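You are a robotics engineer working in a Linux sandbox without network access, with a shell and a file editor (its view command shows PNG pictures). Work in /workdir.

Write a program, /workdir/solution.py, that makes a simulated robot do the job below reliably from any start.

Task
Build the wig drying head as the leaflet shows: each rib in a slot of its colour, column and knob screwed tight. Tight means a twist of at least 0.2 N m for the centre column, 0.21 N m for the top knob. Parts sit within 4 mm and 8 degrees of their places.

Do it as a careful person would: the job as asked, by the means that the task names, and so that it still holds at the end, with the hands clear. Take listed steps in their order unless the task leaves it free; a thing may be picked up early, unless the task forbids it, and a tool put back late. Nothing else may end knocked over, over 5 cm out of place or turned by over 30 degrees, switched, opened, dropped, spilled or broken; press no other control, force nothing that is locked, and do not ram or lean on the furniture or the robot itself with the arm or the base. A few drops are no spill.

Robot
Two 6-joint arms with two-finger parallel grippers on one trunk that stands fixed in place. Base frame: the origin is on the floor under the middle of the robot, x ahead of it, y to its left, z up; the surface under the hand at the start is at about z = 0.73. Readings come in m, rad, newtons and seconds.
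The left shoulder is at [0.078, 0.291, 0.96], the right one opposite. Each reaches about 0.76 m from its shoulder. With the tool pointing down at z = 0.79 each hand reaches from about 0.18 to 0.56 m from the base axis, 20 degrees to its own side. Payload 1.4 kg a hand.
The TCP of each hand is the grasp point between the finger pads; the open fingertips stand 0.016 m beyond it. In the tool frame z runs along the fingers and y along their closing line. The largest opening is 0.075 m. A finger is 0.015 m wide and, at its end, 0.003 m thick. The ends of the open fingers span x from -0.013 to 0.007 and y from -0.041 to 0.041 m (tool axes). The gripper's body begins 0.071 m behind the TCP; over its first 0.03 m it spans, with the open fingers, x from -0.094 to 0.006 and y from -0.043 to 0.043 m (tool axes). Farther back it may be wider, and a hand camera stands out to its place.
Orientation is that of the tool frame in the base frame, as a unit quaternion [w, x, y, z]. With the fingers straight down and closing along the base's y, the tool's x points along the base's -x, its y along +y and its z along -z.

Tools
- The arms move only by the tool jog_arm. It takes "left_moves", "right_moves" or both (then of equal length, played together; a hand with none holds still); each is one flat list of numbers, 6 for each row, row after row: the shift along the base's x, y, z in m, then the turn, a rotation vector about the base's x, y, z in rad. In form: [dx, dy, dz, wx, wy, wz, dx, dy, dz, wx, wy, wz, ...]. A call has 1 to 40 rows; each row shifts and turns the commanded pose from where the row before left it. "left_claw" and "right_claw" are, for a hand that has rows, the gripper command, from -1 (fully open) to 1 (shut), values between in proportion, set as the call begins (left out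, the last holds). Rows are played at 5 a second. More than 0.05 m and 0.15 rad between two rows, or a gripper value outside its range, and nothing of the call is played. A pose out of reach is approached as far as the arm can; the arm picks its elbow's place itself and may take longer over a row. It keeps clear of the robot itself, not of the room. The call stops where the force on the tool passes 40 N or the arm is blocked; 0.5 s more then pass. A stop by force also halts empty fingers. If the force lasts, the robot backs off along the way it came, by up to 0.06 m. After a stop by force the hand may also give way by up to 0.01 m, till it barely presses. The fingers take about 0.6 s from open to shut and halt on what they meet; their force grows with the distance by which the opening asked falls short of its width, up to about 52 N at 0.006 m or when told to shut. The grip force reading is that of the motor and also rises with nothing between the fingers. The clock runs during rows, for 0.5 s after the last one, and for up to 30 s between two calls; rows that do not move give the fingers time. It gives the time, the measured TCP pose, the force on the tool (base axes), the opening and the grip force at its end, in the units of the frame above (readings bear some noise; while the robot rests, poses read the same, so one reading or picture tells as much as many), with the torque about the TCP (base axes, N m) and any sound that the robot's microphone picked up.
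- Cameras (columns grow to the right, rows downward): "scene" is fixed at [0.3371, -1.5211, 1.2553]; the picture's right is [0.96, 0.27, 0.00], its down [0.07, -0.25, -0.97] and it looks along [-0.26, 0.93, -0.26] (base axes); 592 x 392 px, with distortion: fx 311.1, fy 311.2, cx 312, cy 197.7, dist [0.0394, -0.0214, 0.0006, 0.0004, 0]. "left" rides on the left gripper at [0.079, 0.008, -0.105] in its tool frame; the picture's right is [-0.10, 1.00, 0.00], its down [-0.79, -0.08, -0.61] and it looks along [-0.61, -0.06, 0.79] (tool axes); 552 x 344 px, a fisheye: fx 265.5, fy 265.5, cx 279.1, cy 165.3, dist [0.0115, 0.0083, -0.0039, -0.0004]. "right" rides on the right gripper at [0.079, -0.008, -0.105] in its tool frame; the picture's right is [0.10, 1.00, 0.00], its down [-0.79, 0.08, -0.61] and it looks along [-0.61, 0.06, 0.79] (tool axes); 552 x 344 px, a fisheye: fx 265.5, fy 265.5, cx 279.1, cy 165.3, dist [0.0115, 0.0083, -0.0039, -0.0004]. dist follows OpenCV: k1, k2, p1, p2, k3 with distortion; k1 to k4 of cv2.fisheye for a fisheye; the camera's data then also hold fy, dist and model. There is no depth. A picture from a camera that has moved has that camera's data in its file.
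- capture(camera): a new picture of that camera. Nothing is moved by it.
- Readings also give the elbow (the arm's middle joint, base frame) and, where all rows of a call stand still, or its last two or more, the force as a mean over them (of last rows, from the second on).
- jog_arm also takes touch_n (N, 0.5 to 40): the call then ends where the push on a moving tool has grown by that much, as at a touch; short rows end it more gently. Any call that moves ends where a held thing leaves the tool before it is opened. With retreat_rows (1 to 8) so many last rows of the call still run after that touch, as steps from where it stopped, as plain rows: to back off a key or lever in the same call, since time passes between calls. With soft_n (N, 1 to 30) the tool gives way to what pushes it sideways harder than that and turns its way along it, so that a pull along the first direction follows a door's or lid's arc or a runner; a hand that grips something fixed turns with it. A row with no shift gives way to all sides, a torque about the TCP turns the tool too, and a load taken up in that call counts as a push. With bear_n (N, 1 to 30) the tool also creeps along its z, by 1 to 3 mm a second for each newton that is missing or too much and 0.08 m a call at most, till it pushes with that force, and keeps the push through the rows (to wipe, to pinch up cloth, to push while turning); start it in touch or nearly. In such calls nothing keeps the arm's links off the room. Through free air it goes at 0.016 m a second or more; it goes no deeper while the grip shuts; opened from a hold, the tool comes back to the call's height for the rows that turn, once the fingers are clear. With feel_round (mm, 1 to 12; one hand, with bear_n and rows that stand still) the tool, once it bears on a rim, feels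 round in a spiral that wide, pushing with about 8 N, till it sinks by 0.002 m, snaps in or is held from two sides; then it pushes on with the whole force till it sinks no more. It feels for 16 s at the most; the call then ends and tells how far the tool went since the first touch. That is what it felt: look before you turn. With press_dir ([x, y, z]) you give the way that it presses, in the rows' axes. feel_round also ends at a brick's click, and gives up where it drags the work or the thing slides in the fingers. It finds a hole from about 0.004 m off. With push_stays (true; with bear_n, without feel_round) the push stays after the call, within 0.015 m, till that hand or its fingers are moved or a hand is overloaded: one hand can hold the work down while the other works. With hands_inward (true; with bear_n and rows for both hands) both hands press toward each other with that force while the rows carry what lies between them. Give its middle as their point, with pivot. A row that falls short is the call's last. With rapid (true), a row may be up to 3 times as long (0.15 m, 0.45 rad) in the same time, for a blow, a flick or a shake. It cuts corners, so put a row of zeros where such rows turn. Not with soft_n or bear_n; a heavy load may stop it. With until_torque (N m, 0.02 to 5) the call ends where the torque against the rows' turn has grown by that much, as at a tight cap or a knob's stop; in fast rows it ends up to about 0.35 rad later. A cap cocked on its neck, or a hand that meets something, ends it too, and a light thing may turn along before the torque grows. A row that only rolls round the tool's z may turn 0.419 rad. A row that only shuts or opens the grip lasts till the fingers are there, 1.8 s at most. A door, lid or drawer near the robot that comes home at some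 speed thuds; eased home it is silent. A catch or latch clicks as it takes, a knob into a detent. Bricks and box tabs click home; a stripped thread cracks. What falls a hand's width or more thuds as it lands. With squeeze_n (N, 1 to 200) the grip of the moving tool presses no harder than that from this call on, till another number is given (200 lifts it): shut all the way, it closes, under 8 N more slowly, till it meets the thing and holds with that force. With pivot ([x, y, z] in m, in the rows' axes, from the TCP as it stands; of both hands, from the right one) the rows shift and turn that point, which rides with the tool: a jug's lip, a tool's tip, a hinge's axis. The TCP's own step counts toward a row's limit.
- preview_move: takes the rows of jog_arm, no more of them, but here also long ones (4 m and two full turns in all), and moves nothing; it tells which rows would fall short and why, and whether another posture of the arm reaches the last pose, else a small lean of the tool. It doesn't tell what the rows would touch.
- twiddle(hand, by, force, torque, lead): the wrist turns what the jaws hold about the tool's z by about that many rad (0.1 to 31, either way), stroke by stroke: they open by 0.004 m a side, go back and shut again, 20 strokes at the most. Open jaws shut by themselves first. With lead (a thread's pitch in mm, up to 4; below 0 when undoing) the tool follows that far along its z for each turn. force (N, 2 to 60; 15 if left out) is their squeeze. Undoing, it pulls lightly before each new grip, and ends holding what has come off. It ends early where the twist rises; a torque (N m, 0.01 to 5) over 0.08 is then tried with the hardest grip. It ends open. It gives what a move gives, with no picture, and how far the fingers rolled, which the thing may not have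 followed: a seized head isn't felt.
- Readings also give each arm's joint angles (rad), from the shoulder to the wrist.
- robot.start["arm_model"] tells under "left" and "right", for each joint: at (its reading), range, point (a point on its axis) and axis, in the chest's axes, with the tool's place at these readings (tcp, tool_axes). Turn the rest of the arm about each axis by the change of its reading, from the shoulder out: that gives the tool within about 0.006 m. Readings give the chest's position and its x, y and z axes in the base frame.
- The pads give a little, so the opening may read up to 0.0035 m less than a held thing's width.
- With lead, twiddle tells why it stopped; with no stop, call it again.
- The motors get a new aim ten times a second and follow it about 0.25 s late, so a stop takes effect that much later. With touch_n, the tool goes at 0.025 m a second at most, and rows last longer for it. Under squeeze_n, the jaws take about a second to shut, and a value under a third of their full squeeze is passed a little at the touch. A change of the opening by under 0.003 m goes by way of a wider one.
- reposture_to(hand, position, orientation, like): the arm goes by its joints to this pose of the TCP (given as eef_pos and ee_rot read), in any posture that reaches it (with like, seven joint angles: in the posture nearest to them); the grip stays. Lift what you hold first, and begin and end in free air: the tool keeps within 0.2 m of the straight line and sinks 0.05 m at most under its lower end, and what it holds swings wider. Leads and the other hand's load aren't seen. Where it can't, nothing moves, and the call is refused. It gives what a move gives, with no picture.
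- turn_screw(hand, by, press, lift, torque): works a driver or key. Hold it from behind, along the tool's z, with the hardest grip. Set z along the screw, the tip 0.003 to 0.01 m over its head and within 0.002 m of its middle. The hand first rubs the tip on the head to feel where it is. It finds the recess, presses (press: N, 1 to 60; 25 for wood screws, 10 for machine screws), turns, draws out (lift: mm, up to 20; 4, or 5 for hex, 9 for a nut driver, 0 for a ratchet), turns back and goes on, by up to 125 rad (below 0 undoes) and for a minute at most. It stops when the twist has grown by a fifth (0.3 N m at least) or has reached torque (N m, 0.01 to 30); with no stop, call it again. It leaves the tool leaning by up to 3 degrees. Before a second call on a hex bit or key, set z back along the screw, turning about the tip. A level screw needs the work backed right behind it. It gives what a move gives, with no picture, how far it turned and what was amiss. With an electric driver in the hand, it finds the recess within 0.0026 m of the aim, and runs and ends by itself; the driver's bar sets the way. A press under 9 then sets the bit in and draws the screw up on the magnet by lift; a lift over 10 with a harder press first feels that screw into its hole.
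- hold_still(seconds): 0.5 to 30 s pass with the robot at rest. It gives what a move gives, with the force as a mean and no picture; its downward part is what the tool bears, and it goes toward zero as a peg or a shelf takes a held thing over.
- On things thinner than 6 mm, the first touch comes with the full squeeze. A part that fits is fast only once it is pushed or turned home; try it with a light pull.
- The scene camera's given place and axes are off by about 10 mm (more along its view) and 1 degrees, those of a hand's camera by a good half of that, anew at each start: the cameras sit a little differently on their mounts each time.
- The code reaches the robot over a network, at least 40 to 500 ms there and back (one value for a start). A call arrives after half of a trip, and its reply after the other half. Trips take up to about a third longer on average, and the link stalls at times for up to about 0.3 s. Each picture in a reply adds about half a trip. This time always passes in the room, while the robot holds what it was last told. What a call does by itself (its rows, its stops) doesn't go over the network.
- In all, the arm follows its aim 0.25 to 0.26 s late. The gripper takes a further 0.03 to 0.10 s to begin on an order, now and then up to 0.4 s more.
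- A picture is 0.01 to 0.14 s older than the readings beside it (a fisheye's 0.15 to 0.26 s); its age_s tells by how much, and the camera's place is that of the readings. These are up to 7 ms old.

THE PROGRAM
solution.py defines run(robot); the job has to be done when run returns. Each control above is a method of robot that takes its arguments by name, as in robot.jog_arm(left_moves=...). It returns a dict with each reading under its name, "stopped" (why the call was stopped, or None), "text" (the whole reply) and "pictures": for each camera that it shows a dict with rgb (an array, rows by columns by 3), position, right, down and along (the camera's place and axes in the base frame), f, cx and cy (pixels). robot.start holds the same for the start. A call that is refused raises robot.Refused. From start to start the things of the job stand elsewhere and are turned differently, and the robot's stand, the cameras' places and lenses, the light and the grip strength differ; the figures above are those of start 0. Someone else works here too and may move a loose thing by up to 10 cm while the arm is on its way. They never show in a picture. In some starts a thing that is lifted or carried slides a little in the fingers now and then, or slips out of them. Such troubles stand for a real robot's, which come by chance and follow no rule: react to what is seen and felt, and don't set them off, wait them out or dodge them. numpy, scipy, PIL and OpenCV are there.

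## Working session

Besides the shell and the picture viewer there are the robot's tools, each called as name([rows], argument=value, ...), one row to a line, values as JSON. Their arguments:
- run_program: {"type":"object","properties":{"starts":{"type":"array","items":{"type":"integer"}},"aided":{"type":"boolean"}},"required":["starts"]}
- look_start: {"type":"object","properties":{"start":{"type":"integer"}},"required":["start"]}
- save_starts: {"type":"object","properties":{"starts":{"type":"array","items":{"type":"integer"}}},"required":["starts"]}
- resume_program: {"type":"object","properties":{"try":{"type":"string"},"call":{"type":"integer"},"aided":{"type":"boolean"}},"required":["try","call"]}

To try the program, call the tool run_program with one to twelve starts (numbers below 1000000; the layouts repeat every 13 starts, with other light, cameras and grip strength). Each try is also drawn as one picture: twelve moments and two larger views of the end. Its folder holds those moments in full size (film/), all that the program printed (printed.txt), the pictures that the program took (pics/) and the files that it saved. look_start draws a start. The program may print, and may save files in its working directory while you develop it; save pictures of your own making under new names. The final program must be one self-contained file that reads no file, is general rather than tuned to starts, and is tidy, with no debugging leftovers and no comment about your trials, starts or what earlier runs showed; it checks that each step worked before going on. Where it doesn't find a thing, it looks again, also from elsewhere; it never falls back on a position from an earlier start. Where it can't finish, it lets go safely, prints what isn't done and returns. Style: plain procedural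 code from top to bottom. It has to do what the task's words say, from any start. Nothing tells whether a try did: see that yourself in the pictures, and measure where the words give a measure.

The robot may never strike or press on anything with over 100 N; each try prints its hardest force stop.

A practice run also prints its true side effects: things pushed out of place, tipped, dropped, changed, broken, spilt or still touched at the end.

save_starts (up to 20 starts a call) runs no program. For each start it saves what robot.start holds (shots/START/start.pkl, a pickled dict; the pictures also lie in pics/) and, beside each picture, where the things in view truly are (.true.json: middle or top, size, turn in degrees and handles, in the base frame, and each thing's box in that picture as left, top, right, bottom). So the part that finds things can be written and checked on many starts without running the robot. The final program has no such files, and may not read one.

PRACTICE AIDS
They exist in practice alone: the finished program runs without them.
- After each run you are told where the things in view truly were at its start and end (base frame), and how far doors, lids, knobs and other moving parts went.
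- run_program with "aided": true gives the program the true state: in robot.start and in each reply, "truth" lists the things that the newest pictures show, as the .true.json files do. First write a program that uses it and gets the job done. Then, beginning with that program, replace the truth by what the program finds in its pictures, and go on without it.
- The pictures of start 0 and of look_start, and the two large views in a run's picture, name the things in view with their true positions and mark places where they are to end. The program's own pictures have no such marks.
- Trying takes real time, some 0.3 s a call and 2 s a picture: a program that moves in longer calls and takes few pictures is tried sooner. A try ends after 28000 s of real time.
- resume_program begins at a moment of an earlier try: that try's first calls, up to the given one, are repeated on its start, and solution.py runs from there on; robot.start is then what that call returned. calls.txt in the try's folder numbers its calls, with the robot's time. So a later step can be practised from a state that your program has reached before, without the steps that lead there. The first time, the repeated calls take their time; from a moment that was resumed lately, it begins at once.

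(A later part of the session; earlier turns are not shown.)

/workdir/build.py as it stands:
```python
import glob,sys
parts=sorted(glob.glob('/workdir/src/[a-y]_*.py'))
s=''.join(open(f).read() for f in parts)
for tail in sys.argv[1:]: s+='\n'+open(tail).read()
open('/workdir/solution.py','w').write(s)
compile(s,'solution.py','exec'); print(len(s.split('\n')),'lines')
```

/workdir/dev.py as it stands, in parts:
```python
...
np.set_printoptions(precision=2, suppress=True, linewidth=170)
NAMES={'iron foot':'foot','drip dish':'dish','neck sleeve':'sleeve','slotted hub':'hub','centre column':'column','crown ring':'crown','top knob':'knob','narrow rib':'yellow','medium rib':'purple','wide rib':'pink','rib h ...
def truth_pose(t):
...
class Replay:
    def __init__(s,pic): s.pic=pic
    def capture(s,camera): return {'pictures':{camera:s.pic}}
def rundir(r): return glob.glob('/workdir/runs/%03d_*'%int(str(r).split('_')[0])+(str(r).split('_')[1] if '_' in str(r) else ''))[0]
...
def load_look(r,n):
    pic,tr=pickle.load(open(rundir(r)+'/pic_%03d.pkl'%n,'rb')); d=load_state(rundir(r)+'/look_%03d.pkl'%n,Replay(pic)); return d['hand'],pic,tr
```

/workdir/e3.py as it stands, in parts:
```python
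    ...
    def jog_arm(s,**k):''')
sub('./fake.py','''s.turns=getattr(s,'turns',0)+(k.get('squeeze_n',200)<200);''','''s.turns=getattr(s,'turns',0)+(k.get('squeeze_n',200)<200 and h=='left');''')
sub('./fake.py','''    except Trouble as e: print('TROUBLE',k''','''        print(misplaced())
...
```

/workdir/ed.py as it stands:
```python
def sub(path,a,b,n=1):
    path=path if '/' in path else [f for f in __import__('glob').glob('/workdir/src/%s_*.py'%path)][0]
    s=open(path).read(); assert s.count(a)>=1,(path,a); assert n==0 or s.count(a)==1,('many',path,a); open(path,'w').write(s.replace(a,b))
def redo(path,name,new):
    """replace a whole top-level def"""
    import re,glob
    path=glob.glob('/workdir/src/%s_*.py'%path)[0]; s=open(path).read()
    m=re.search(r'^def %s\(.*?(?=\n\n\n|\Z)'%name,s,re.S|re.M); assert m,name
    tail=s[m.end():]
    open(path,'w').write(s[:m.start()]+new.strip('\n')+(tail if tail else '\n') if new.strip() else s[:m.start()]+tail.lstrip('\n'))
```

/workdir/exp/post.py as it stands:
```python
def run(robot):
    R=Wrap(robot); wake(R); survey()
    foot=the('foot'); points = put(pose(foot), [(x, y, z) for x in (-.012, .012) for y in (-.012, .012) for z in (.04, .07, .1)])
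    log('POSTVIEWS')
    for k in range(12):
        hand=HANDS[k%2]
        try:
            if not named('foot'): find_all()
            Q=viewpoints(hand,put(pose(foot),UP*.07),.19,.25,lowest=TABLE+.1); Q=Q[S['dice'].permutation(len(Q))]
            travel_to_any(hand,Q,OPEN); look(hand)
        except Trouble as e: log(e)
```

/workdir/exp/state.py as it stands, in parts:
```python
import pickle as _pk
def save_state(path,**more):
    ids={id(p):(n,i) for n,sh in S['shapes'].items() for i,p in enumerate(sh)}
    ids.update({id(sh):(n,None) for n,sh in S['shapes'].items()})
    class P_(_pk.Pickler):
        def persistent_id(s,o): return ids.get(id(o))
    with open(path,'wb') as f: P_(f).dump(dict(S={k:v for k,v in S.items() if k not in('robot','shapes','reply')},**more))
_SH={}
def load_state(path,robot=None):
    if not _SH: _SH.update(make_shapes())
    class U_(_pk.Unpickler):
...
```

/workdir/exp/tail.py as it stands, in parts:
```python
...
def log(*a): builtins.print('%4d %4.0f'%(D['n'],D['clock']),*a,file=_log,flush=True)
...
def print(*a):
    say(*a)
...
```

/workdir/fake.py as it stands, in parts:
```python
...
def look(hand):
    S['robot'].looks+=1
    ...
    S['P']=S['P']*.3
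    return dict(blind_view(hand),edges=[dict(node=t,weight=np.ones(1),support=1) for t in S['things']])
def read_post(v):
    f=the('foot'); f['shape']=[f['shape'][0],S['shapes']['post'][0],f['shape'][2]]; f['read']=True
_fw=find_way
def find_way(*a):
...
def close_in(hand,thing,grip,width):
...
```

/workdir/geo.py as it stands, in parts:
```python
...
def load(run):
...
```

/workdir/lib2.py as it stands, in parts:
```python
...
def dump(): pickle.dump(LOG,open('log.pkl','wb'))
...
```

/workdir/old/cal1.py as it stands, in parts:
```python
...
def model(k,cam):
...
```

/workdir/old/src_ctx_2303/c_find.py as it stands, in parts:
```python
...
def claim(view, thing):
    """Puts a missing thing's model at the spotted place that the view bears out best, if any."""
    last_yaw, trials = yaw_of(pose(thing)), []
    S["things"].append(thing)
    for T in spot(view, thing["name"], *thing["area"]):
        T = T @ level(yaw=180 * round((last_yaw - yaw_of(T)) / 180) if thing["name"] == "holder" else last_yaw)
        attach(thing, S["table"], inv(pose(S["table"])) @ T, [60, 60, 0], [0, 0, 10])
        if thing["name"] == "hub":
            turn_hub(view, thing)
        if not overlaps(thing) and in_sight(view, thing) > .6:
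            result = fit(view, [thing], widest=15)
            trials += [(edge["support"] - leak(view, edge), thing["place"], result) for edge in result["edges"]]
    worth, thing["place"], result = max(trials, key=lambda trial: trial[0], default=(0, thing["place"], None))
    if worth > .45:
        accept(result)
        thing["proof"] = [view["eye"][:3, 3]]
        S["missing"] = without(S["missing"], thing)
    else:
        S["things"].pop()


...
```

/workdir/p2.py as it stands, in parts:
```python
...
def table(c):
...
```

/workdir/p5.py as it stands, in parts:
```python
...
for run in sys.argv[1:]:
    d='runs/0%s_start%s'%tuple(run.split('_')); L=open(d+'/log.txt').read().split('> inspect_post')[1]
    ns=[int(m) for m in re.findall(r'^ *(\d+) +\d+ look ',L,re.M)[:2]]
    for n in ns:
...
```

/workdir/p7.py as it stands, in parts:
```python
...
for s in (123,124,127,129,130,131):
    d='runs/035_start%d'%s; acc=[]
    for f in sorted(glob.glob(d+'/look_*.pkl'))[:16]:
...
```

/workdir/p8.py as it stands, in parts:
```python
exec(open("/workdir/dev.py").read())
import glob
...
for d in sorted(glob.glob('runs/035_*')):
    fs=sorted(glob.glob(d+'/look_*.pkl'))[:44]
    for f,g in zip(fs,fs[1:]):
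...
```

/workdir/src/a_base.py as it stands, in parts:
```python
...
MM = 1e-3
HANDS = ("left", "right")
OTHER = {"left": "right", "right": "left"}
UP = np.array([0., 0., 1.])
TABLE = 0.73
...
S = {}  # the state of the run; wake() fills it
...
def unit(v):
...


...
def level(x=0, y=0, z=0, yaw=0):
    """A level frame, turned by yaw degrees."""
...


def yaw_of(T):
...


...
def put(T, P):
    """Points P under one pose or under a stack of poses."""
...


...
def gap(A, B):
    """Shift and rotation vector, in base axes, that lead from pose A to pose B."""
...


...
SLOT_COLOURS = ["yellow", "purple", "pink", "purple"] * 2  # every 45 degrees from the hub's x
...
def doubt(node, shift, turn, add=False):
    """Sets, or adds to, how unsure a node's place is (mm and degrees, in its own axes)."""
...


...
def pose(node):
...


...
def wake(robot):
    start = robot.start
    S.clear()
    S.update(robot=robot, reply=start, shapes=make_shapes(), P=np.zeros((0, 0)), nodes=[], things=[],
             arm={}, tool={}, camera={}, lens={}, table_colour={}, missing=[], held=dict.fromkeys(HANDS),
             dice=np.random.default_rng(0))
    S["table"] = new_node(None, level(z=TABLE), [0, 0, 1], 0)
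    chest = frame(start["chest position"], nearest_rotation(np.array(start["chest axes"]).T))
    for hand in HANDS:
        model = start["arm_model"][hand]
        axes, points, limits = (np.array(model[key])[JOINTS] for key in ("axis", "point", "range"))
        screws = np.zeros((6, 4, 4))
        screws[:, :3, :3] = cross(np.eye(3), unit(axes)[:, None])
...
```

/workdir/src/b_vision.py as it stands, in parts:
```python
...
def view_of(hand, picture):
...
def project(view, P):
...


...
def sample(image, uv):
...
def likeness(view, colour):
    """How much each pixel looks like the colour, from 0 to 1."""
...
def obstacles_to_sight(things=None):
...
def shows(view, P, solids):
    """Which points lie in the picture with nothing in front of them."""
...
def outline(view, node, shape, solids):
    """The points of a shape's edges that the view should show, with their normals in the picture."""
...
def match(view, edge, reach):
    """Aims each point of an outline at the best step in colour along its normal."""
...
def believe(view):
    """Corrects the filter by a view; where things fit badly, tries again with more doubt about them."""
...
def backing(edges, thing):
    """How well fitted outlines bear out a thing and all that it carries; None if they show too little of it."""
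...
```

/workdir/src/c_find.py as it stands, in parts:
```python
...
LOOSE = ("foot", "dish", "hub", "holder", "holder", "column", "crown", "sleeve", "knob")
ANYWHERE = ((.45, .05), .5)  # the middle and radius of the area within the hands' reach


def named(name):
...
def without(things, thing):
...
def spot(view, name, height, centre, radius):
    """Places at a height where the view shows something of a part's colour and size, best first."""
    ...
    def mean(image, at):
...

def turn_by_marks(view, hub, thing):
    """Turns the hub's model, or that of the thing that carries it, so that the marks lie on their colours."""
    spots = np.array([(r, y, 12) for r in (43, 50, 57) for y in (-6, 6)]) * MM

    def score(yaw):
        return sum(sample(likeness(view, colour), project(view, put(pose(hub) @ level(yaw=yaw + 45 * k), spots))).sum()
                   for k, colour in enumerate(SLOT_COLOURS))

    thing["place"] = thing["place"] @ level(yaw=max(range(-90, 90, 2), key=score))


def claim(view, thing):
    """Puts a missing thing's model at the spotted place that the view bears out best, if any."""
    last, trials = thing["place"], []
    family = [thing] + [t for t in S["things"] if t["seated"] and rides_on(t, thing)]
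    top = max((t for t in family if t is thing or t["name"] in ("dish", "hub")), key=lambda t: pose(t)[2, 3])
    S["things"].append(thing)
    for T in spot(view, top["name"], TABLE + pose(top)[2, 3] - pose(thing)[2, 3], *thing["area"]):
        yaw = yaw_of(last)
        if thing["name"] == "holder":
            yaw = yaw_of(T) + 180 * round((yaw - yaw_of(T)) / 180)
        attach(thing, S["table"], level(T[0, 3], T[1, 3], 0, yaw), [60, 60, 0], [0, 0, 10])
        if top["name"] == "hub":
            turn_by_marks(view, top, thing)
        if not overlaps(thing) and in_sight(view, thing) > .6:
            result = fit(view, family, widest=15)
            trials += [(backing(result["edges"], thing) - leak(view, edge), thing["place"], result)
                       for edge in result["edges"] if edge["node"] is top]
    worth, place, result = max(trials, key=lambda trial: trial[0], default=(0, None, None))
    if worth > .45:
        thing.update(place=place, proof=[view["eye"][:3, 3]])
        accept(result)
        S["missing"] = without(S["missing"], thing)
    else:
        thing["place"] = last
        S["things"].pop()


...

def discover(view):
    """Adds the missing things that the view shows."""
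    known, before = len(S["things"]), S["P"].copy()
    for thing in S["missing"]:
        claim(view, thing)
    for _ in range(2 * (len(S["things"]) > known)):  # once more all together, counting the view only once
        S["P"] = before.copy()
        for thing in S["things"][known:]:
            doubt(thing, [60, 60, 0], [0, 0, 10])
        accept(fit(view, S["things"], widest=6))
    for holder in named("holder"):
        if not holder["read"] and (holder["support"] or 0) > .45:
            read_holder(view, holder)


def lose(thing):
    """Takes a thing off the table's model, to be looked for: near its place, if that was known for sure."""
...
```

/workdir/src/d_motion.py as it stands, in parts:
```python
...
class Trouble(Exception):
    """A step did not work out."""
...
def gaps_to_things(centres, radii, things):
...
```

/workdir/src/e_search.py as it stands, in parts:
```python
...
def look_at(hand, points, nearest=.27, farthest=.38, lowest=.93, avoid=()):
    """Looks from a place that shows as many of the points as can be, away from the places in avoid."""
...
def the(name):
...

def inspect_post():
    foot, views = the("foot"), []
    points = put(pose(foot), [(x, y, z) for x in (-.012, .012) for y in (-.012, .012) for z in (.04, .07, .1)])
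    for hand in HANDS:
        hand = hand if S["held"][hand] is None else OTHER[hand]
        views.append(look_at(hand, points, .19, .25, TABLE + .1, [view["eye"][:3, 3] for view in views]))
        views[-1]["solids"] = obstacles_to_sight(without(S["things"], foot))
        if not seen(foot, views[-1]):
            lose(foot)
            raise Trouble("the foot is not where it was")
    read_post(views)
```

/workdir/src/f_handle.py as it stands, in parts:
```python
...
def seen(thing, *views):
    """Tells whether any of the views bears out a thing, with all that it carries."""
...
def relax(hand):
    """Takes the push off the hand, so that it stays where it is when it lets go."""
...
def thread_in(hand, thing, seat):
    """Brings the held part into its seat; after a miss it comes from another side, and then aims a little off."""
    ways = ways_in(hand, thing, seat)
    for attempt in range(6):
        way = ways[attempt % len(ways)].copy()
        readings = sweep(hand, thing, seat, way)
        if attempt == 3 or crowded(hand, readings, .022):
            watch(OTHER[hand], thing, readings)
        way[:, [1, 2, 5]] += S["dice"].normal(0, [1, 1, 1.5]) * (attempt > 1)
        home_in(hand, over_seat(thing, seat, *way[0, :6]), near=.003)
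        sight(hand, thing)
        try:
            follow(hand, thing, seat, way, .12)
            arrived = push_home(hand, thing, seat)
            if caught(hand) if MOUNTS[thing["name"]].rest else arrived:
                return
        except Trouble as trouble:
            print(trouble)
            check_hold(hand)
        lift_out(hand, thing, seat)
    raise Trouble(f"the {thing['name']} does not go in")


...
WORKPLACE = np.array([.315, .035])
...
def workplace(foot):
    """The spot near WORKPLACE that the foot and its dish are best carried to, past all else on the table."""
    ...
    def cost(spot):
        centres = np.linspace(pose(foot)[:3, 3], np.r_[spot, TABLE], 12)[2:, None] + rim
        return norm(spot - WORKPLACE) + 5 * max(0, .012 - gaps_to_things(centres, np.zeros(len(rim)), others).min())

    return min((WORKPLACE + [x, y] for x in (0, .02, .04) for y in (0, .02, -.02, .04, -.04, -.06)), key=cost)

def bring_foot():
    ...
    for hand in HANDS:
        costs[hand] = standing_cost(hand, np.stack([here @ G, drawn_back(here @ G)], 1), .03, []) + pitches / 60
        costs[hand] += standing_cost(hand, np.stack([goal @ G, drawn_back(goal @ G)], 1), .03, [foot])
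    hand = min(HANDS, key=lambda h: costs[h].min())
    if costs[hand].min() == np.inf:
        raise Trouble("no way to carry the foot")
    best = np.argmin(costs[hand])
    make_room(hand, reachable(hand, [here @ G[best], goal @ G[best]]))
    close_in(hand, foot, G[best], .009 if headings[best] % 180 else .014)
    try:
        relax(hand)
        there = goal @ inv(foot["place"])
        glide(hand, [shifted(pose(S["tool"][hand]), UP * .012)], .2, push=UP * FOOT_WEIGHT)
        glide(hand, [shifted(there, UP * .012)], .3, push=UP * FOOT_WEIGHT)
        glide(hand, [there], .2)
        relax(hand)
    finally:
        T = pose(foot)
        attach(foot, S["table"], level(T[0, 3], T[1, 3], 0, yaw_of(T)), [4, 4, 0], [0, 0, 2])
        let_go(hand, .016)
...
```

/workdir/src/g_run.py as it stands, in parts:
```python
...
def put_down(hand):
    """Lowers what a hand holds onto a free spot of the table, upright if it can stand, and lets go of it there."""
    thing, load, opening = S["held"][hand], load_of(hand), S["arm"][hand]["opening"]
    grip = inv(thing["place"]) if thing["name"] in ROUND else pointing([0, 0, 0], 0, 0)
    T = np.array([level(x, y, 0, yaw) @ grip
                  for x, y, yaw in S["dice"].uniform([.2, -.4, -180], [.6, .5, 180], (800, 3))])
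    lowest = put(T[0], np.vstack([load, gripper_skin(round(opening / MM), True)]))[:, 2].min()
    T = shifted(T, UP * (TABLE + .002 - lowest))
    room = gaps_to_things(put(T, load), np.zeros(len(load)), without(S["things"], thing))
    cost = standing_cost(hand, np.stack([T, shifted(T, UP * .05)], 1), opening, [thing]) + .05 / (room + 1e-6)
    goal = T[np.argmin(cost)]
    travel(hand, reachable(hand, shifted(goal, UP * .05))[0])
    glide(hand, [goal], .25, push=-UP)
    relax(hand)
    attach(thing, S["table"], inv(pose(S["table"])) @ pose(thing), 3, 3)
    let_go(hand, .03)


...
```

```bash
cd /workdir && python3 build.py >/dev/null && cat > p9.py <<'EOF'
exec(open("/workdir/dev.py").read())
import glob,re
D=[]
for d in sorted(glob.glob('runs/03[356]_*')):
    L=open(d+'/log.txt').read(); key='POSTVIEWS' if '036' in d else '> inspect_post'
    ns=[int(m) for m in re.findall(r'^ *(\d+) +\d+ look ',L.split(key)[1],re.M)[:12 if '036' in d else 2]]
    for n in ns:
        s=load_state(d+'/look_%03d.pkl'%n); pic,tr=pickle.load(open(d+'/pic_%03d.pkl'%n,'rb')); v=view_of(s['hand'],pic); E=believe(v); v['eye']=pose(S['camera'][s['hand']])
        t=[u for u in tr if u['name']=='iron foot']
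        if not t or not named('foot') or (backing(E,the('foot')) or 0)<.4: continue
        f=the('foot'); T=pose(f)@level(yaw=t[0]['yaw']-yaw_of(pose(f))); sol=obstacles_to_sight(without(S['things'],f))
        e=put(inv(T),v['eye'][:3,3])-UP*.06
        probe=lambda y: dict(parent=None,place=T@level(yaw=y),at=f['at'])
        ed=[outline(v,probe(y),S['shapes']['post'],sol) for y in range(0,180,3)]
        for x in ed: x['W']=put(pose(x['node']),x['P']); x.pop('node')
        D.append(dict(run=d[5:],n=n,view={k:v[k] for k in ('eye','f','k','centre','size','hand')},rgb=pic['rgb'],ed=ed,az=np.degrees(np.arctan2(e[1],e[0])),el=np.degrees(np.arcsin(unit(e)[2])),far=norm(e),T=T))
pickle.dump(D,open('/tmp/post.pkl','wb')); print(len(D))
EOF
python3 p9.py; cat > p10.py <<'EOF'
exec(open("/workdir/dev.py").read())
import itertools
D=pickle.load(open('/tmp/post.pkl','rb')); load_state('runs/036_start120/look_054.pkl')
def prep(d):
    v=dict(d['view']); v['light']=cv2.GaussianBlur((d['rgb'].astype(np.float32)/255)**2.2,(0,0),.6); v['tint']=v['light']; return v
def A(d):
    v=prep(d); out=[]
    for e in d['ed']:
        e=dict(e,node=dict(parent=None,place=np.eye(4),at=S['table']['at']),P=e['W']); match(v,e,2.5)
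        miss=((project(v,e['P'])-e['hit'])*e['normal']).sum(1); w=e['weight']*e['good']
        out.append(max(np.sum(w*np.exp(-((miss-s*e['normal']@e['normal'][0])/.5)**2)) for s in np.arange(-1,1.1,.25))/e['weight'].sum()**.5 if len(miss) else 0)
    return np.array(out)
def B(d,sig=.6,cap=.06,R=1.5,pw=.5,wc=1,wt=1,h=.75):
    v=prep(d); g=np.log(cv2.GaussianBlur(d['rgb'].astype(np.float32),(0,0),sig)+8) if sig else np.log(d['rgb'].astype(np.float32)+8); out=[]
    st=np.arange(-R,R+.1,.375); sh=np.stack(np.meshgrid(st,st),-1).reshape(-1,1,2)
    for e in d['ed']:
        if not len(e['W']): out.append(0); continue
        uv=project(v,e['W'])+sh; n=e['normal']
        j=lambda o: norm(sample(g,uv+(o+h)*n)-sample(g,uv+(o-h)*n),axis=-1)
        j0=j(0); r=(j0-(j(1.25)+j(-1.25))/2)/(j0+cap)
        z=e['W'][:,2]-TABLE; w=e['weight']*np.where(e['crease'],wc,1)*np.where((z>.098)|(z<.0165),wt,1)
        out.append(((r*w).sum(1)*(1-.1*(sh[:,0]**2).sum(1)/R**2)).max()/w.sum()**pw)
    return np.array(out)
Y=np.arange(0,180,3); err=np.abs((Y+90)%180-90)
def lead(c): b=Y[c.argmax()]; return c.max()-c[np.abs((Y-b+90)%180-90)>15].max()
def rate(name,C):
    one=np.array([err[c.argmax()] for c in C]); res=[]
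    for m in (2,3):
        r=[]
        for run in set(d['run'] for d in D if '036' in d['run']):
            ks=[k for k,d in enumerate(D) if d['run']==run]
            for cb in itertools.combinations(ks,m):
                if min(abs((D[a]['az']-D[b]['az']+90)%180-90) for a,b in itertools.combinations(cb,2))>30: c=sum(C[k] for k in cb); r.append((err[c.argmax()],lead(c)))
        r=np.array(r); bad=r[:,0]>9; res.append('%d views: n %d wrong %.3f p90 %d lead ok p10/50 %.2f %.2f, wrong max %.2f'%(m,len(r),bad.mean(),np.percentile(r[:,0],90),*np.percentile(r[~bad,1],[10,50]),r[bad,1].max(initial=0)))
    print(name,'single wrong %.2f'%(one>9).mean(),'|',' | '.join(res),flush=True); return one
if __name__=='__main__':
    CA=[A(d) for d in D]; one=rate('A',CA)
    CB=[B(d) for d in D]; two=rate('B',CB)
    for lo,hi in ((0,20),(20,35),(35,50),(50,90)):
        k=np.array([lo<=d['el']<hi for d in D]); print('el',lo,hi,k.sum(),(one[k]>9).mean().round(2),(two[k]>9).mean().round(2))
    for kw in (dict(sig=0),dict(cap=.15),dict(cap=.3),dict(wt=3),dict(wc=2),dict(pw=0),dict(R=.75)): rate(str(kw),[B(d,**kw) for d in D])
EOF
python3 p10.py
```

```text
114
A single wrong 0.18 | 2 views: n 185 wrong 0.049 p90 3 lead ok p10/50 0.17 0.73, wrong max 0.19 | 3 views: n 142 wrong 0.014 p90 3 lead ok p10/50 0.61 1.72, wrong max 0.18
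B single wrong 0.18 | 2 views: n 185 wrong 0.076 p90 9 lead ok p10/50 0.24 0.76, wrong max 0.53 | 3 views: n 142 wrong 0.056 p90 6 lead ok p10/50 0.67 1.53, wrong max 0.59
el 0 20 27 0.3 0.26
el 20 35 38 0.11 0.13
el 35 50 37 0.16 0.16
el 50 90 10 0.3 0.3
{'sig': 0} single wrong 0.18 | 2 views: n 185 wrong 0.059 p90 9 lead ok p10/50 0.29 0.85, wrong max 0.79 | 3 views: n 142 wrong 0.021 p90 3 lead ok p10/50 0.67 1.78, wrong max 0.21
{'cap': 0.15} single wrong 0.14 | 2 views: n 185 wrong 0.065 p90 9 lead ok p10/50 0.17 0.56, wrong max 0.38 | 3 views: n 142 wrong 0.049 p90 6 lead ok p10/50 0.47 1.18, wrong max 0.44
{'cap': 0.3} single wrong 0.13 | 2 views: n 185 wrong 0.054 p90 9 lead ok p10/50 0.13 0.40, wrong max 0.27 | 3 views: n 142 wrong 0.035 p90 6 lead ok p10/50 0.32 0.83, wrong max 0.34
{'wt': 3} single wrong 0.15 | 2 views: n 185 wrong 0.070 p90 9 lead ok p10/50 0.35 1.00, wrong max 0.87 | 3 views: n 142 wrong 0.028 p90 6 lead ok p10/50 0.71 1.69, wrong max 0.43
{'wc': 2} single wrong 0.12 | 2 views: n 185 wrong 0.049 p90 9 lead ok p10/50 0.48 1.12, wrong max 0.90 | 3 views: n 142 wrong 0.056 p90 6 lead ok p10/50 1.03 1.82, wrong max 0.52
{'pw': 0} single wrong 0.27 | 2 views: n 185 wrong 0.114 p90 15 lead ok p10/50 1.20 5.63, wrong max 6.48 | 3 views: n 142 wrong 0.056 p90 9 lead ok p10/50 2.97 10.82, wrong max 4.79
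{'R': 0.75} single wrong 0.20 | 2 views: n 185 wrong 0.124 p90 23 lead ok p10/50 0.28 0.81, wrong max 1.36 | 3 views: n 142 wrong 0.042 p90 6 lead ok p10/50 0.65 1.63, wrong max 0.36
```

```bash
cd /workdir && cat > e4.py <<'EOF'
from ed import *
# --- hub marks
redo('c','turn_by_marks','''
def turn_by_marks(view, hub, lead):
    """Turns the hub's model, with the foot if it sits there, if its marks would lie on their colours better by lead."""
    spots = np.array([(r, y, 12) for r in (43, 50, 57) for y in (-6, 6)]) * MM
    yaws = np.arange(-90, 90, 2)
    scores = 0
    for k, colour in enumerate(SLOT_COLOURS):
        P = put(pose(hub) @ np.array([level(yaw=yaw + 45 * k) for yaw in yaws]), spots)
        scores += sample(likeness(view, colour), project(view, P)).sum(1)
    if scores.max() > scores[np.abs(yaws) < 5].max() + lead:
        thing = hub["parent"] if hub["seated"] else hub
        thing["place"] = thing["place"] @ level(yaw=yaws[np.argmax(scores)])
        doubt(thing, 0, [0, 0, 2], add=True)
''')
sub('c','turn_by_marks(view, top, thing)','turn_by_marks(view, top, 0)')
sub('c','''    discover(view)
    return view
''','''    discover(view)
    for hub in named("hub"):
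        if (hub["support"] or 0) > .5:
            turn_by_marks(view, hub, 8)
    clear = shows(view, CHART, obstacles_to_sight()) & (unit(eye - CHART)[:, 2] > .4)
    S["table_votes"] = S["table_votes"] + clear * (sample(likeness(view, "table"), project(view, CHART)) - .3)
    return view


def off_table(spots, radius):
    """For each spot, the share of its surroundings that the pictures have shown not to be table."""
    near = norm(spots[:, None, :2] - CHART[:, :2], axis=-1) < radius
    return (near & (S["table_votes"] < 0)).sum(1) / (near.sum(1) + 1e-9)
''')
sub('c','''ANYWHERE = ((.45, .05), .5)  # the middle and radius of the area within the hands' reach
''','''ANYWHERE = ((.45, .05), .5)  # the middle and radius of the area within the hands' reach
CHART = np.array([(x, y, TABLE) for x in np.arange(.1, .7, .02) for y in np.arange(-.5, .6, .02)])
''')
sub('a','table_colour={}, missing=[]','table_colour={}, table_votes=0, missing=[]')
# --- post
redo('c','read_post','''
def post_score(view, foot, yaw, solids):
    """How well the view's edges bear out the foot's flat post, turned by yaw from its model."""
    probe = dict(parent=foot, place=level(yaw=yaw), at=foot["at"])
    edge = outline(view, probe, S["shapes"]["post"], solids)
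    if not len(edge["P"]):
        return 0
    match(view, edge, 2.5)
    miss = ((project(view, put(pose(probe), edge["P"])) - edge["hit"]) * edge["normal"]).sum(1)
    miss = miss - np.arange(-1, 1.1, .25)[:, None] * (edge["normal"] @ edge["normal"][0])
    return (np.exp(-(miss / .5) ** 2) @ (edge["weight"] * edge["good"])).max() / edge["weight"].sum() ** .5
''')
redo('e','inspect_post','''
def inspect_post():
    """Finds how the foot's flat post is turned, from as many sides as it takes. Opposite sides tell the same."""
    foot, yaws, scores, avoid = the("foot"), np.arange(0, 180, 3), 0, []
    plate, _, top = foot["shape"] = S["shapes"]["foot"]
    points = put(pose(foot), [(x, y, z) for x in (-.012, .012) for y in (-.012, .012) for z in (.04, .07, .1)])
    for hand, lead in zip(HANDS * 4, [np.inf, 1.4] + [.7] * 6):
        view = look_at(hand if S["held"][hand] is None else OTHER[hand], points, .19, .25, TABLE + .1, avoid)
        if not seen(foot, view):
            lose(foot)
            raise Trouble("the foot is not where it was")
        side = (view["eye"] - pose(foot))[:3, 3] * [1, 1, 0]
        avoid += [pose(foot)[:3, 3] + way * side + UP * z for way in (-1, 1) for z in (.1, .16, .22)]
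        solids = obstacles_to_sight(without(S["things"], foot))
        scores += np.array([post_score(view, foot, yaw, solids) for yaw in yaws])
        best = yaws[np.argmax(scores)]
        if scores.max() > scores[np.abs((yaws - best + 90) % 180 - 90) > 15].max() + lead:
            break
    foot.update(place=foot["place"] @ level(yaw=best), shape=[plate, *S["shapes"]["post"], top], read=True)
    doubt(foot, [1, 1, 0], [0, 0, 2.5])
''')
sub('f','''    close_in(hand, foot, G[best], .009 if headings[best] % 180 else .014)
    try:
        relax(hand)
''','''    width = .009 if headings[best] % 180 else .014
    foot["read"] = False  # until the fingers bear out how the post is turned
    close_in(hand, foot, G[best], width)
    try:
        if S["arm"][hand]["opening"] > width + .001:
            raise Trouble("the post is not turned as it looked")
        askew = gap(pose(foot), pose(S["tool"][hand]) @ inv(G[best]))[5]
        foot.update(place=foot["place"] @ level(yaw=np.degrees(askew)), read=True)
        relax(hand)
''')
sub('f','''        return norm(spot - WORKPLACE) + 5 * max(0, .012 - gaps_to_things(centres, np.zeros(len(rim)), others).min())

    return min((WORKPLACE + [x, y] for x in (0, .02, .04) for y in (0, .02, -.02, .04, -.04, -.06)), key=cost)''',
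'''        room = gaps_to_things(centres, np.zeros(len(rim)), others).min()
        return norm(spot - WORKPLACE) + 5 * max(0, .012 - room) + max(0, off_table(spot[None], .07)[0] - .15)

    return min((WORKPLACE + [x, y] for x in np.arange(0, .11, .02) for y in np.arange(-.06, .07, .02)), key=cost)''')
sub('f','''    raise Trouble(f"the {thing['name']} does not go in")''','''    if thing["name"] == "hub":
        the("foot")["read"] = False  # the post may be turned otherwise than it looked
    raise Trouble(f"the {thing['name']} does not go in")''')
sub('g','''    goal = T[np.argmin(cost)]''','''    goal = T[np.argmin(cost + 50 * off_table(T[:, :3, 3], .1))]''')
sub('./fake.py','''def read_post(v):
    f=the('foot'); f['shape']=[f['shape'][0],S['shapes']['post'][0],f['shape'][2]]; f['read']=True''','''def read_post(v):
    f=the('foot'); f['shape']=[f['shape'][0],S['shapes']['post'][0],f['shape'][2]]; f['read']=True
def post_score(v,f,yaw,s): return .4*(yaw==0)''')
EOF
python3 e4.py && python3 build.py && cat > p11.py <<'EOF'
exec(open("/workdir/dev.py").read())
import glob
class Rb:
    def capture(s,camera): return {'pictures':{camera:s.pic}}
R=Rb(); ims=[]; _t=turn_by_marks
def turn_by_marks(v,h,lead):
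    y=yaw_of(pose(h)); _t(v,h,lead)
    if abs(yaw_of(pose(h))-y)>1 and lead: print('  turned',d[-3:],f[-7:-4],round(yaw_of(pose(h))-y),h['seated'])
for s in (123,124,125,126,129,130):
    d='runs/035_start%d'%s; votes=0; fs=sorted(glob.glob(d+'/look_*.pkl')); t0=time.time()
    for i,f in enumerate(fs if s in (124,130) else fs[:20]):
        st=load_state(f,R); S['table_votes']=votes; R.pic=pickle.load(open(f.replace('look_','pic_'),'rb'))[0]; look(st['hand']); votes=S['table_votes']
        if i==17:
            print(s,workplace(the('foot')),off_table(np.array([WORKPLACE,[.36,-.27]]),.07),time.time()-t0)
            im=np.where(votes<0,0,np.where(votes>0,255,128)).reshape(30,-1)[::-1,::-1].astype('u1'); ims.append(cv2.resize(np.pad(im,1,constant_values=80),None,fx=6,fy=6,interpolation=0))
cv2.imwrite('v/a.png',np.vstack([np.hstack(ims[:3]),np.hstack(ims[3:])]))
EOF
python3 p11.py
```

```text
2152 lines
123 [0.32 0.04] [0.   0.82] 31.725431203842163
124 [0.32 0.04] [0.   0.67] 30.284687042236328
  turned 124 419 -38 True
125 [0.32 0.04] [0.   0.64] 32.56305408477783
126 [0.32 0.04] [0.   0.72] 32.90708589553833
  turned 129 009 66 False
  turned 129 012 66 False
  turned 129 024 66 False
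  turned 129 065 66 False
129 [0.32 0.04] [0.   0.67] 26.877086400985718
  turned 129 068 66 False
  turned 129 080 66 False
130 [0.32 0.04] [0.   0.79] 17.776271104812622
  turned 130 450 44 True
```

View /workdir/v/a.png

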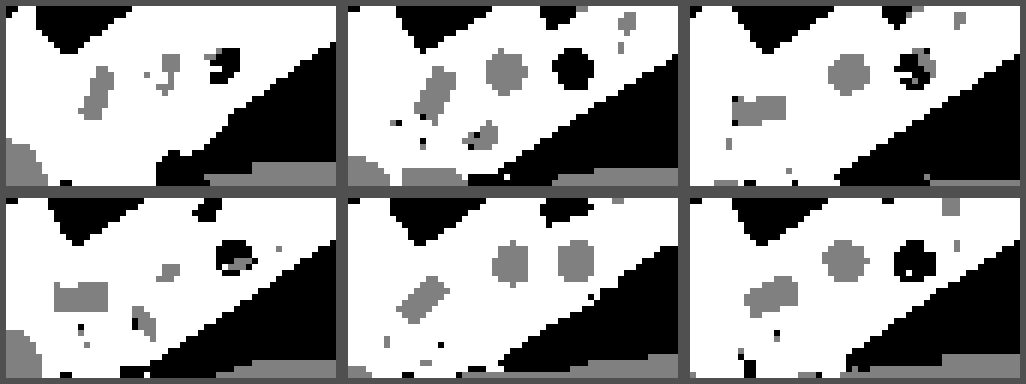

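```bash
cd /workdir && ls && wc -l src/*.py && cat exp/cfg.py && grep -n "turn_by_marks" src/*.py
```

```text
build.py
cr.py
crop.py
dev.py
e1.py
e2.py
e3.py
e4.py
ed.py
exp
fake.py
g1.py
g2.py
g3.py
g4.py
geo.py
ins.py
k1.py
k2.py
lg.sh
lg2.sh
lg3.sh
lib2.py
mont.py
old
ov.py
p1.py
p10.py
p11.py
p2.py
p3.py
p4.py
p5.py
p6.py
p7.py
p8.py
p9.py
pics
r1.py
r2.py
r3.py
r4.py
r5.py
runs
shots
smoke.py
solution.py
src
start0
t1.py
t2.py
t5.py
t8.py
u1.py
u2.py
u3.py
u4.py
u5.py
u6.py
u7.py
u8.py
u9.py
v
vis2.py
w1.py
w2.py
w3.py
w4.py
w5.py
w6.py
w7.py
   390 src/a_base.py
   343 src/b_vision.py
   203 src/c_find.py
   348 src/d_motion.py
   107 src/e_search.py
   654 src/f_handle.py
   106 src/g_run.py
  2151 total
SPLIT=.5
SKIP_RIBS=1
REAL=4200
src/c_find.py:70:def turn_by_marks(view, hub, lead):
src/c_find.py:96:            turn_by_marks(view, top, 0)
src/c_find.py:182:            turn_by_marks(view, hub, 8)
```

```bash
cd /workdir && cat src/e_*.py
```

```text
# ---------------------------------------------------------------- looking around

@contextmanager
def imagining(readings):
    """Lets the models of the arms stand at other readings for a while."""
    real, P = {hand: S["arm"][hand]["q"] for hand in readings}, S["P"].copy()
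    for hand, q in readings.items():
        S["arm"][hand]["q"] = q
    try:
        yield
    finally:
        for hand, q in real.items():
            S["arm"][hand]["q"] = q
        S["P"] = P


def look_at(hand, points, nearest=.27, farthest=.38, lowest=.93, avoid=()):
    """Looks from a place that shows as many of the points as can be, away from the places in avoid."""
    def worth(q):
        with imagining({hand: q}):
            view = blind_view(hand)
            share = shows(view, points, obstacles_to_sight()).mean()
        fresh = min([norm(view["eye"][:3, 3] - eye) for eye in avoid] + [.15]) / .15
        return share + fresh - .1 * np.abs(q - S["arm"][hand]["q"]).max()

    Q = viewpoints(hand, points.mean(0), nearest, farthest, lowest=lowest)
    travel_to_any(hand, sorted(Q, key=worth, reverse=True), OPEN if S["held"][hand] is None else None)
    return look(hand)


def find_all(tries=12):
    """Looks, from ever new places, until every loose thing has been seen from two of them."""
    tried = []
    for attempt in range(tries):
        unsure = [t for t in S["things"] if t["parent"] is S["table"]
                  and (len(t["proof"]) < 2 or (t["name"] == "holder" and not t["read"]))]
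        if unsure and (attempt % 3 < 2 or not S["missing"]):
            thing = unsure[attempt // 3 % len(unsure)]
            points = put(pose(thing), thing["shape"][0]["edges"][::6, :3] * 1.1) + UP * .002
        elif S["missing"]:
            thing = S["missing"][attempt % len(S["missing"])]
            centre, radius = thing["area"] = ANYWHERE if attempt > 4 else thing["area"]
            centre = np.clip(centre + S["dice"].uniform(-1, 1, 2) * max(radius - .15, 0), [.2, -.4], [.75, .5])
            points = np.c_[centre + S["dice"].uniform(-.11, .11, (80, 2)), np.full(80, TABLE + .02)]
        else:
            return
        hand = "left" if points[:, 1].mean() + S["dice"].uniform(-.1, .1) > 0 else "right"
        if S["held"][hand] is not None:
            hand = OTHER[hand]
        try:
            view = look_at(hand, points, .27, .42, avoid=tried + thing["proof"][:1])
            tried.append(view["eye"][:3, 3])
        except Trouble as trouble:
            print(trouble)


def survey():
    """Scans the table from above with both hands, then makes sure of what has been seen."""
    S["missing"] = [new_thing(name, S["table"], np.eye(4)) for name in LOOSE]
    for hand in HANDS:
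        side = 1 if hand == "left" else -1
        if pose(S["tool"][hand])[1, 3] * side < .1:
            with suppress(Trouble):
                rest(hand)
    for hand, *place in (("left", (.26, .19, 1.02), -15, 0), ("left", (.27, .44, 1.02), -55, -5),
                         ("right", (.37, -.15, 1.02), 20, 10), ("right", (.46, -.3, 1), 5, 15)):
        with suppress(Trouble):
            travel(hand, reachable(hand, pointing(*place))[0], OPEN)
        look(hand)
    find_all(20)


def the(name):
    if not named(name):
        raise Trouble(f"the {name} is not to be found")
    return named(name)[0]


def write_off(thing):
    """Notes that a part has fallen somewhere near where it was last."""
    T = pose(thing)
    attach(thing, S["table"], level(T[0, 3], T[1, 3], 0, yaw_of(T)), 0, 0)
    lose(thing)
    thing.update(area=(T[:2, 3], .25), failed=[])


def inspect_post():
    """Finds how the foot's flat post is turned, from as many sides as it takes. Opposite sides tell the same."""
    foot, yaws, scores, avoid = the("foot"), np.arange(0, 180, 3), 0, []
    plate, _, top = foot["shape"] = S["shapes"]["foot"]
    points = put(pose(foot), [(x, y, z) for x in (-.012, .012) for y in (-.012, .012) for z in (.04, .07, .1)])
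    for hand, lead in zip(HANDS * 4, [np.inf, 1.4] + [.7] * 6):
        view = look_at(hand if S["held"][hand] is None else OTHER[hand], points, .19, .25, TABLE + .1, avoid)
        if not seen(foot, view):
            lose(foot)
            raise Trouble("the foot is not where it was")
        side = (view["eye"] - pose(foot))[:3, 3] * [1, 1, 0]
        avoid += [pose(foot)[:3, 3] + way * side + UP * z for way in (-1, 1) for z in (.1, .16, .22)]
        solids = obstacles_to_sight(without(S["things"], foot))
        scores += np.array([post_score(view, foot, yaw, solids) for yaw in yaws])
        best = yaws[np.argmax(scores)]
        if scores.max() > scores[np.abs((yaws - best + 90) % 180 - 90) > 15].max() + lead:
            break
    foot.update(place=foot["place"] @ level(yaw=best), shape=[plate, *S["shapes"]["post"], top], read=True)
    doubt(foot, [1, 1, 0], [0, 0, 2.5])
```

```bash
cd /workdir && cat src/c_*.py
```

```text
# ---------------------------------------------------------------- finding the parts

LOOSE = ("foot", "dish", "hub", "holder", "holder", "column", "crown", "sleeve", "knob")
ANYWHERE = ((.45, .05), .5)  # the middle and radius of the area within the hands' reach
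CHART = np.array([(x, y, TABLE) for x in np.arange(.1, .7, .02) for y in np.arange(-.5, .6, .02)])


def named(name):
    return [thing for thing in S["things"] if thing["name"] == name]


def new_thing(name, parent, place, shift=0, turn=0):
    return new_node(parent, place, shift, turn, name=name, shape=S["shapes"][name], support=None, proof=[],
                    play=(1, 3), area=ANYWHERE, known=False, read=False, seated=False, failed=[])


def without(things, thing):
    return [t for t in things if t is not thing]


def spot(view, name, height, centre, radius):
    """Places at a height where the view shows something of a part's colour and size, best first."""
    piece = S["shapes"][name][0]
    like = cv2.GaussianBlur(likeness(view, piece["colour"]), (0, 0), 1)
    corners = piece["corners"][ConvexHull(piece["corners"]).vertices]
    steps = np.arange(-radius, radius, max(.003, corners[:, 0].max() / 7))
    places = np.stack(np.meshgrid(steps, steps, 0), -1).reshape(-1, 3)
    places = places[norm(places, axis=1) < radius] + [centre[0], centre[1], height]
    uv = project(view, places + UP * corners[:, 2].mean())
    near = norm(places - view["eye"][:3, 3], axis=1) < .6
    places = places[near & in_picture(view, uv) & (sample(cv2.dilate(like, np.ones((9, 9))), uv) > .6)]
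    pixels = np.stack(np.meshgrid(*[np.arange(0, n, 4.) for n in view["size"]]), -1)
    free = shows(view, view["eye"][:3, 3] + .19 * rays(view, pixels.reshape(-1, 2)), obstacles_to_sight([]))
    free = cv2.erode(free.reshape(pixels.shape[:2]).astype(np.float32), np.ones((2, 2)))
    if name == "holder":
        free *= 1 - cv2.dilate(np.max([likeness(view, colour) for colour in BULGE], 0), np.ones((5, 5)))[::4, ::4]
    ways = np.array([(np.cos(a), np.sin(a)) for a in np.arange(16) * np.pi / 8])

    def mean(image, at):
        weight = sample(free, at / 4)
        return (sample(image, at) * weight).sum(1) / (weight.sum(1) + 1)

    found = []
    for yaw in (range(0, 180, 12) if piece["half"] else [0]) if len(places) else ():
        uv = project(view, places[:, None] + put(level(yaw=yaw), corners))
        rim = np.take_along_axis(uv, np.argmax(uv @ ways.T, 1)[..., None], 1)
        rim = np.concatenate([rim, (rim + np.roll(rim, 1, 1)) / 2], 1)
        middle = uv.mean(1, keepdims=True)
        inner = np.concatenate([middle + (rim - middle) * share for share in (.45, .85)], 1)
        outer = rim + (rim - middle) * .1 + unit(rim - middle) * 4
        score = mean(like, inner) - 1.6 * mean(like, outer) - .6 * (1 - mean(likeness(view, "table"), outer))
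        found += zip(score * np.minimum(1, sample(free, outer / 4).mean(1) / .6), places, [yaw] * len(places))
    best = []
    for score, place, yaw in sorted(found, key=lambda f: -f[0]):
        if score < .1 or len(best) == 3:
            break
        if all(norm(place - T[:3, 3]) > .05 for T in best):
            best.append(level(*place, yaw))
    return best


def overlaps(thing):
    middle = put(pose(thing), thing["shape"][0]["corners"].mean(0))
    return any(distance(t["shape"][0], put(inv(pose(t)), middle * [1, 1, 0] + UP * (TABLE + .002))) < .012
               for t in S["things"] if t["parent"] is S["table"] and t is not thing)


def turn_by_marks(view, hub, lead):
    """Turns the hub's model, with the foot if it sits there, if its marks would lie on their colours better by lead."""
    spots = np.array([(r, y, 12) for r in (43, 50, 57) for y in (-6, 6)]) * MM
    yaws = np.arange(-90, 90, 2)
    scores = 0
    for k, colour in enumerate(SLOT_COLOURS):
        P = put(pose(hub) @ np.array([level(yaw=yaw + 45 * k) for yaw in yaws]), spots)
        scores += sample(likeness(view, colour), project(view, P)).sum(1)
    if scores.max() > scores[np.abs(yaws) < 5].max() + lead:
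        thing = hub["parent"] if hub["seated"] else hub
        thing["place"] = thing["place"] @ level(yaw=yaws[np.argmax(scores)])
        doubt(thing, 0, [0, 0, 2], add=True)


def claim(view, thing):
    """Puts a missing thing's model at the spotted place that the view bears out best, if any."""
    last, trials = thing["place"], []
    family = [thing] + [t for t in S["things"] if t["seated"] and rides_on(t, thing)]
    top = max((t for t in family if t is thing or t["name"] in ("dish", "hub")), key=lambda t: pose(t)[2, 3])
    S["things"].append(thing)
    for T in spot(view, top["name"], TABLE + pose(top)[2, 3] - pose(thing)[2, 3], *thing["area"]):
        yaw = yaw_of(last)
        if thing["name"] == "holder":
            yaw = yaw_of(T) + 180 * round((yaw - yaw_of(T)) / 180)
        attach(thing, S["table"], level(T[0, 3], T[1, 3], 0, yaw), [60, 60, 0], [0, 0, 10])
        if top["name"] == "hub":
            turn_by_marks(view, top, 0)
        if not overlaps(thing) and in_sight(view, thing) > .6:
            result = fit(view, family, widest=15)
            trials += [(backing(result["edges"], thing) - leak(view, edge), thing["place"], result)
                       for edge in result["edges"] if edge["node"] is top]
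    worth, place, result = max(trials, key=lambda trial: trial[0], default=(0, None, None))
    if worth > .45:
        thing.update(place=place, proof=[view["eye"][:3, 3]])
        accept(result)
        S["missing"] = without(S["missing"], thing)
    else:
        thing["place"] = last
        S["things"].pop()


def read_holder(view, holder):
    """Adds the ribs that stand in a holder, if the view tells their colours and the way they face."""
    readings = []
    for yaw in (0, 180):
        solids, ribs = obstacles_to_sight(), []
        slots = [level(0, y * MM, 6 * MM, yaw) @ level(-4 * MM) for y in (-67.5, -22.5, 22.5, 67.5)]
        for slot in sorted(slots, key=lambda T: norm((pose(holder) @ T - view["eye"])[:3, 3])):
            probe, scores = dict(parent=holder, place=slot, at=holder["at"]), []
            for colour in BULGE:
                edge = outline(view, probe, S["shapes"][colour], solids + [(pose(probe), S["shapes"][colour][0])])
                scores.append((match_roughly(view, edge, 1.5)["score"] * min(1, edge["weight"].sum() / 40), colour))
            (second, _), (best, colour) = sorted(scores)[1:]
            ribs.append((best - max(second, 0), colour, slot))
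            solids.append((pose(probe), S["shapes"][colour][0]))
        readings.append((sum(rib[0] for rib in ribs), ribs))
    (worse, _), (better, ribs) = sorted(readings, key=lambda r: r[0])
    if better > worse + .3 and min(rib[0] for rib in ribs) > .15:
        S["things"] += [new_thing(colour, holder, slot, .4, 1) for _, colour, slot in ribs]
        holder["read"] = True


def discover(view):
    """Adds the missing things that the view shows."""
    known, before = len(S["things"]), S["P"].copy()
    for thing in S["missing"]:
        claim(view, thing)
    for _ in range(2 * (len(S["things"]) > known)):  # once more all together, counting the view only once
        S["P"] = before.copy()
        for thing in S["things"][known:]:
            doubt(thing, [60, 60, 0], [0, 0, 10])
        accept(fit(view, S["things"], widest=6))
    for holder in named("holder"):
        if not holder["read"] and (holder["support"] or 0) > .45:
            read_holder(view, holder)


def lose(thing):
    """Takes a thing off the table's model, to be looked for: near its place, if that was known for sure."""
    if not any(t is thing for t in S["things"]):
        return
    sure = thing["known"]
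    S["things"] = [t for t in S["things"] if t is not thing and (sure or not rides_on(t, thing))]
    S["missing"].append(thing)
    thing.update(area=(pose(thing)[:2, 3], .14) if sure else ANYWHERE, proof=[], support=None,
                 read=sure and thing["read"] and thing["name"] == "holder")


def look(hand):
    """Takes a picture, corrects the filter by it and keeps count of the things on the table."""
    view = view_of(hand, S["robot"].capture(camera=hand)["pictures"][hand])
    if S["tool"][hand].get("support") is None:
        find_fingers(view)
    loose = [t for t in S["things"] if t["parent"] is S["table"]]
    for thing in loose:
        doubt(thing, [.15, .15, 0], [0, 0, .1], add=True)
    view["edges"] = believe(view)
    eye = view["eye"][:3, 3]
    for thing in loose:
        worth = backing(view["edges"], thing)
        if worth is None or norm(pose(thing)[:3, 3] - eye) > .55 or in_sight(view, thing) < .6:
            continue
        new = len(thing["proof"]) < 2
        worth -= new * sum(leak(view, edge) for edge in view["edges"] if edge["node"] is thing)
        if worth < (.45 if new else .25):
            lose(thing)
        elif worth > .5 and new and norm(eye - thing["proof"][0]) > .06:
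            thing["proof"].append(eye)
            thing["known"] = True
    discover(view)
    for hub in named("hub"):
        if (hub["support"] or 0) > .5:
            turn_by_marks(view, hub, 8)
    clear = shows(view, CHART, obstacles_to_sight()) & (unit(eye - CHART)[:, 2] > .4)
    S["table_votes"] = S["table_votes"] + clear * (sample(likeness(view, "table"), project(view, CHART)) - .3)
    return view


def off_table(spots, radius):
    """For each spot, the share of its surroundings that the pictures have shown not to be table."""
    near = norm(spots[:, None, :2] - CHART[:, :2], axis=-1) < radius
    return (near & (S["table_votes"] < 0)).sum(1) / (near.sum(1) + 1e-9)


def post_score(view, foot, yaw, solids):
    """How well the view's edges bear out the foot's flat post, turned by yaw from its model."""
    probe = dict(parent=foot, place=level(yaw=yaw), at=foot["at"])
    edge = outline(view, probe, S["shapes"]["post"], solids)
    if not len(edge["P"]):
        return 0
    match(view, edge, 2.5)
    miss = ((project(view, put(pose(probe), edge["P"])) - edge["hit"]) * edge["normal"]).sum(1)
    miss = miss - np.arange(-1, 1.1, .25)[:, None] * (edge["normal"] @ edge["normal"][0])
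    return (np.exp(-(miss / .5) ** 2) @ (edge["weight"] * edge["good"])).max() / edge["weight"].sum() ** .5
```

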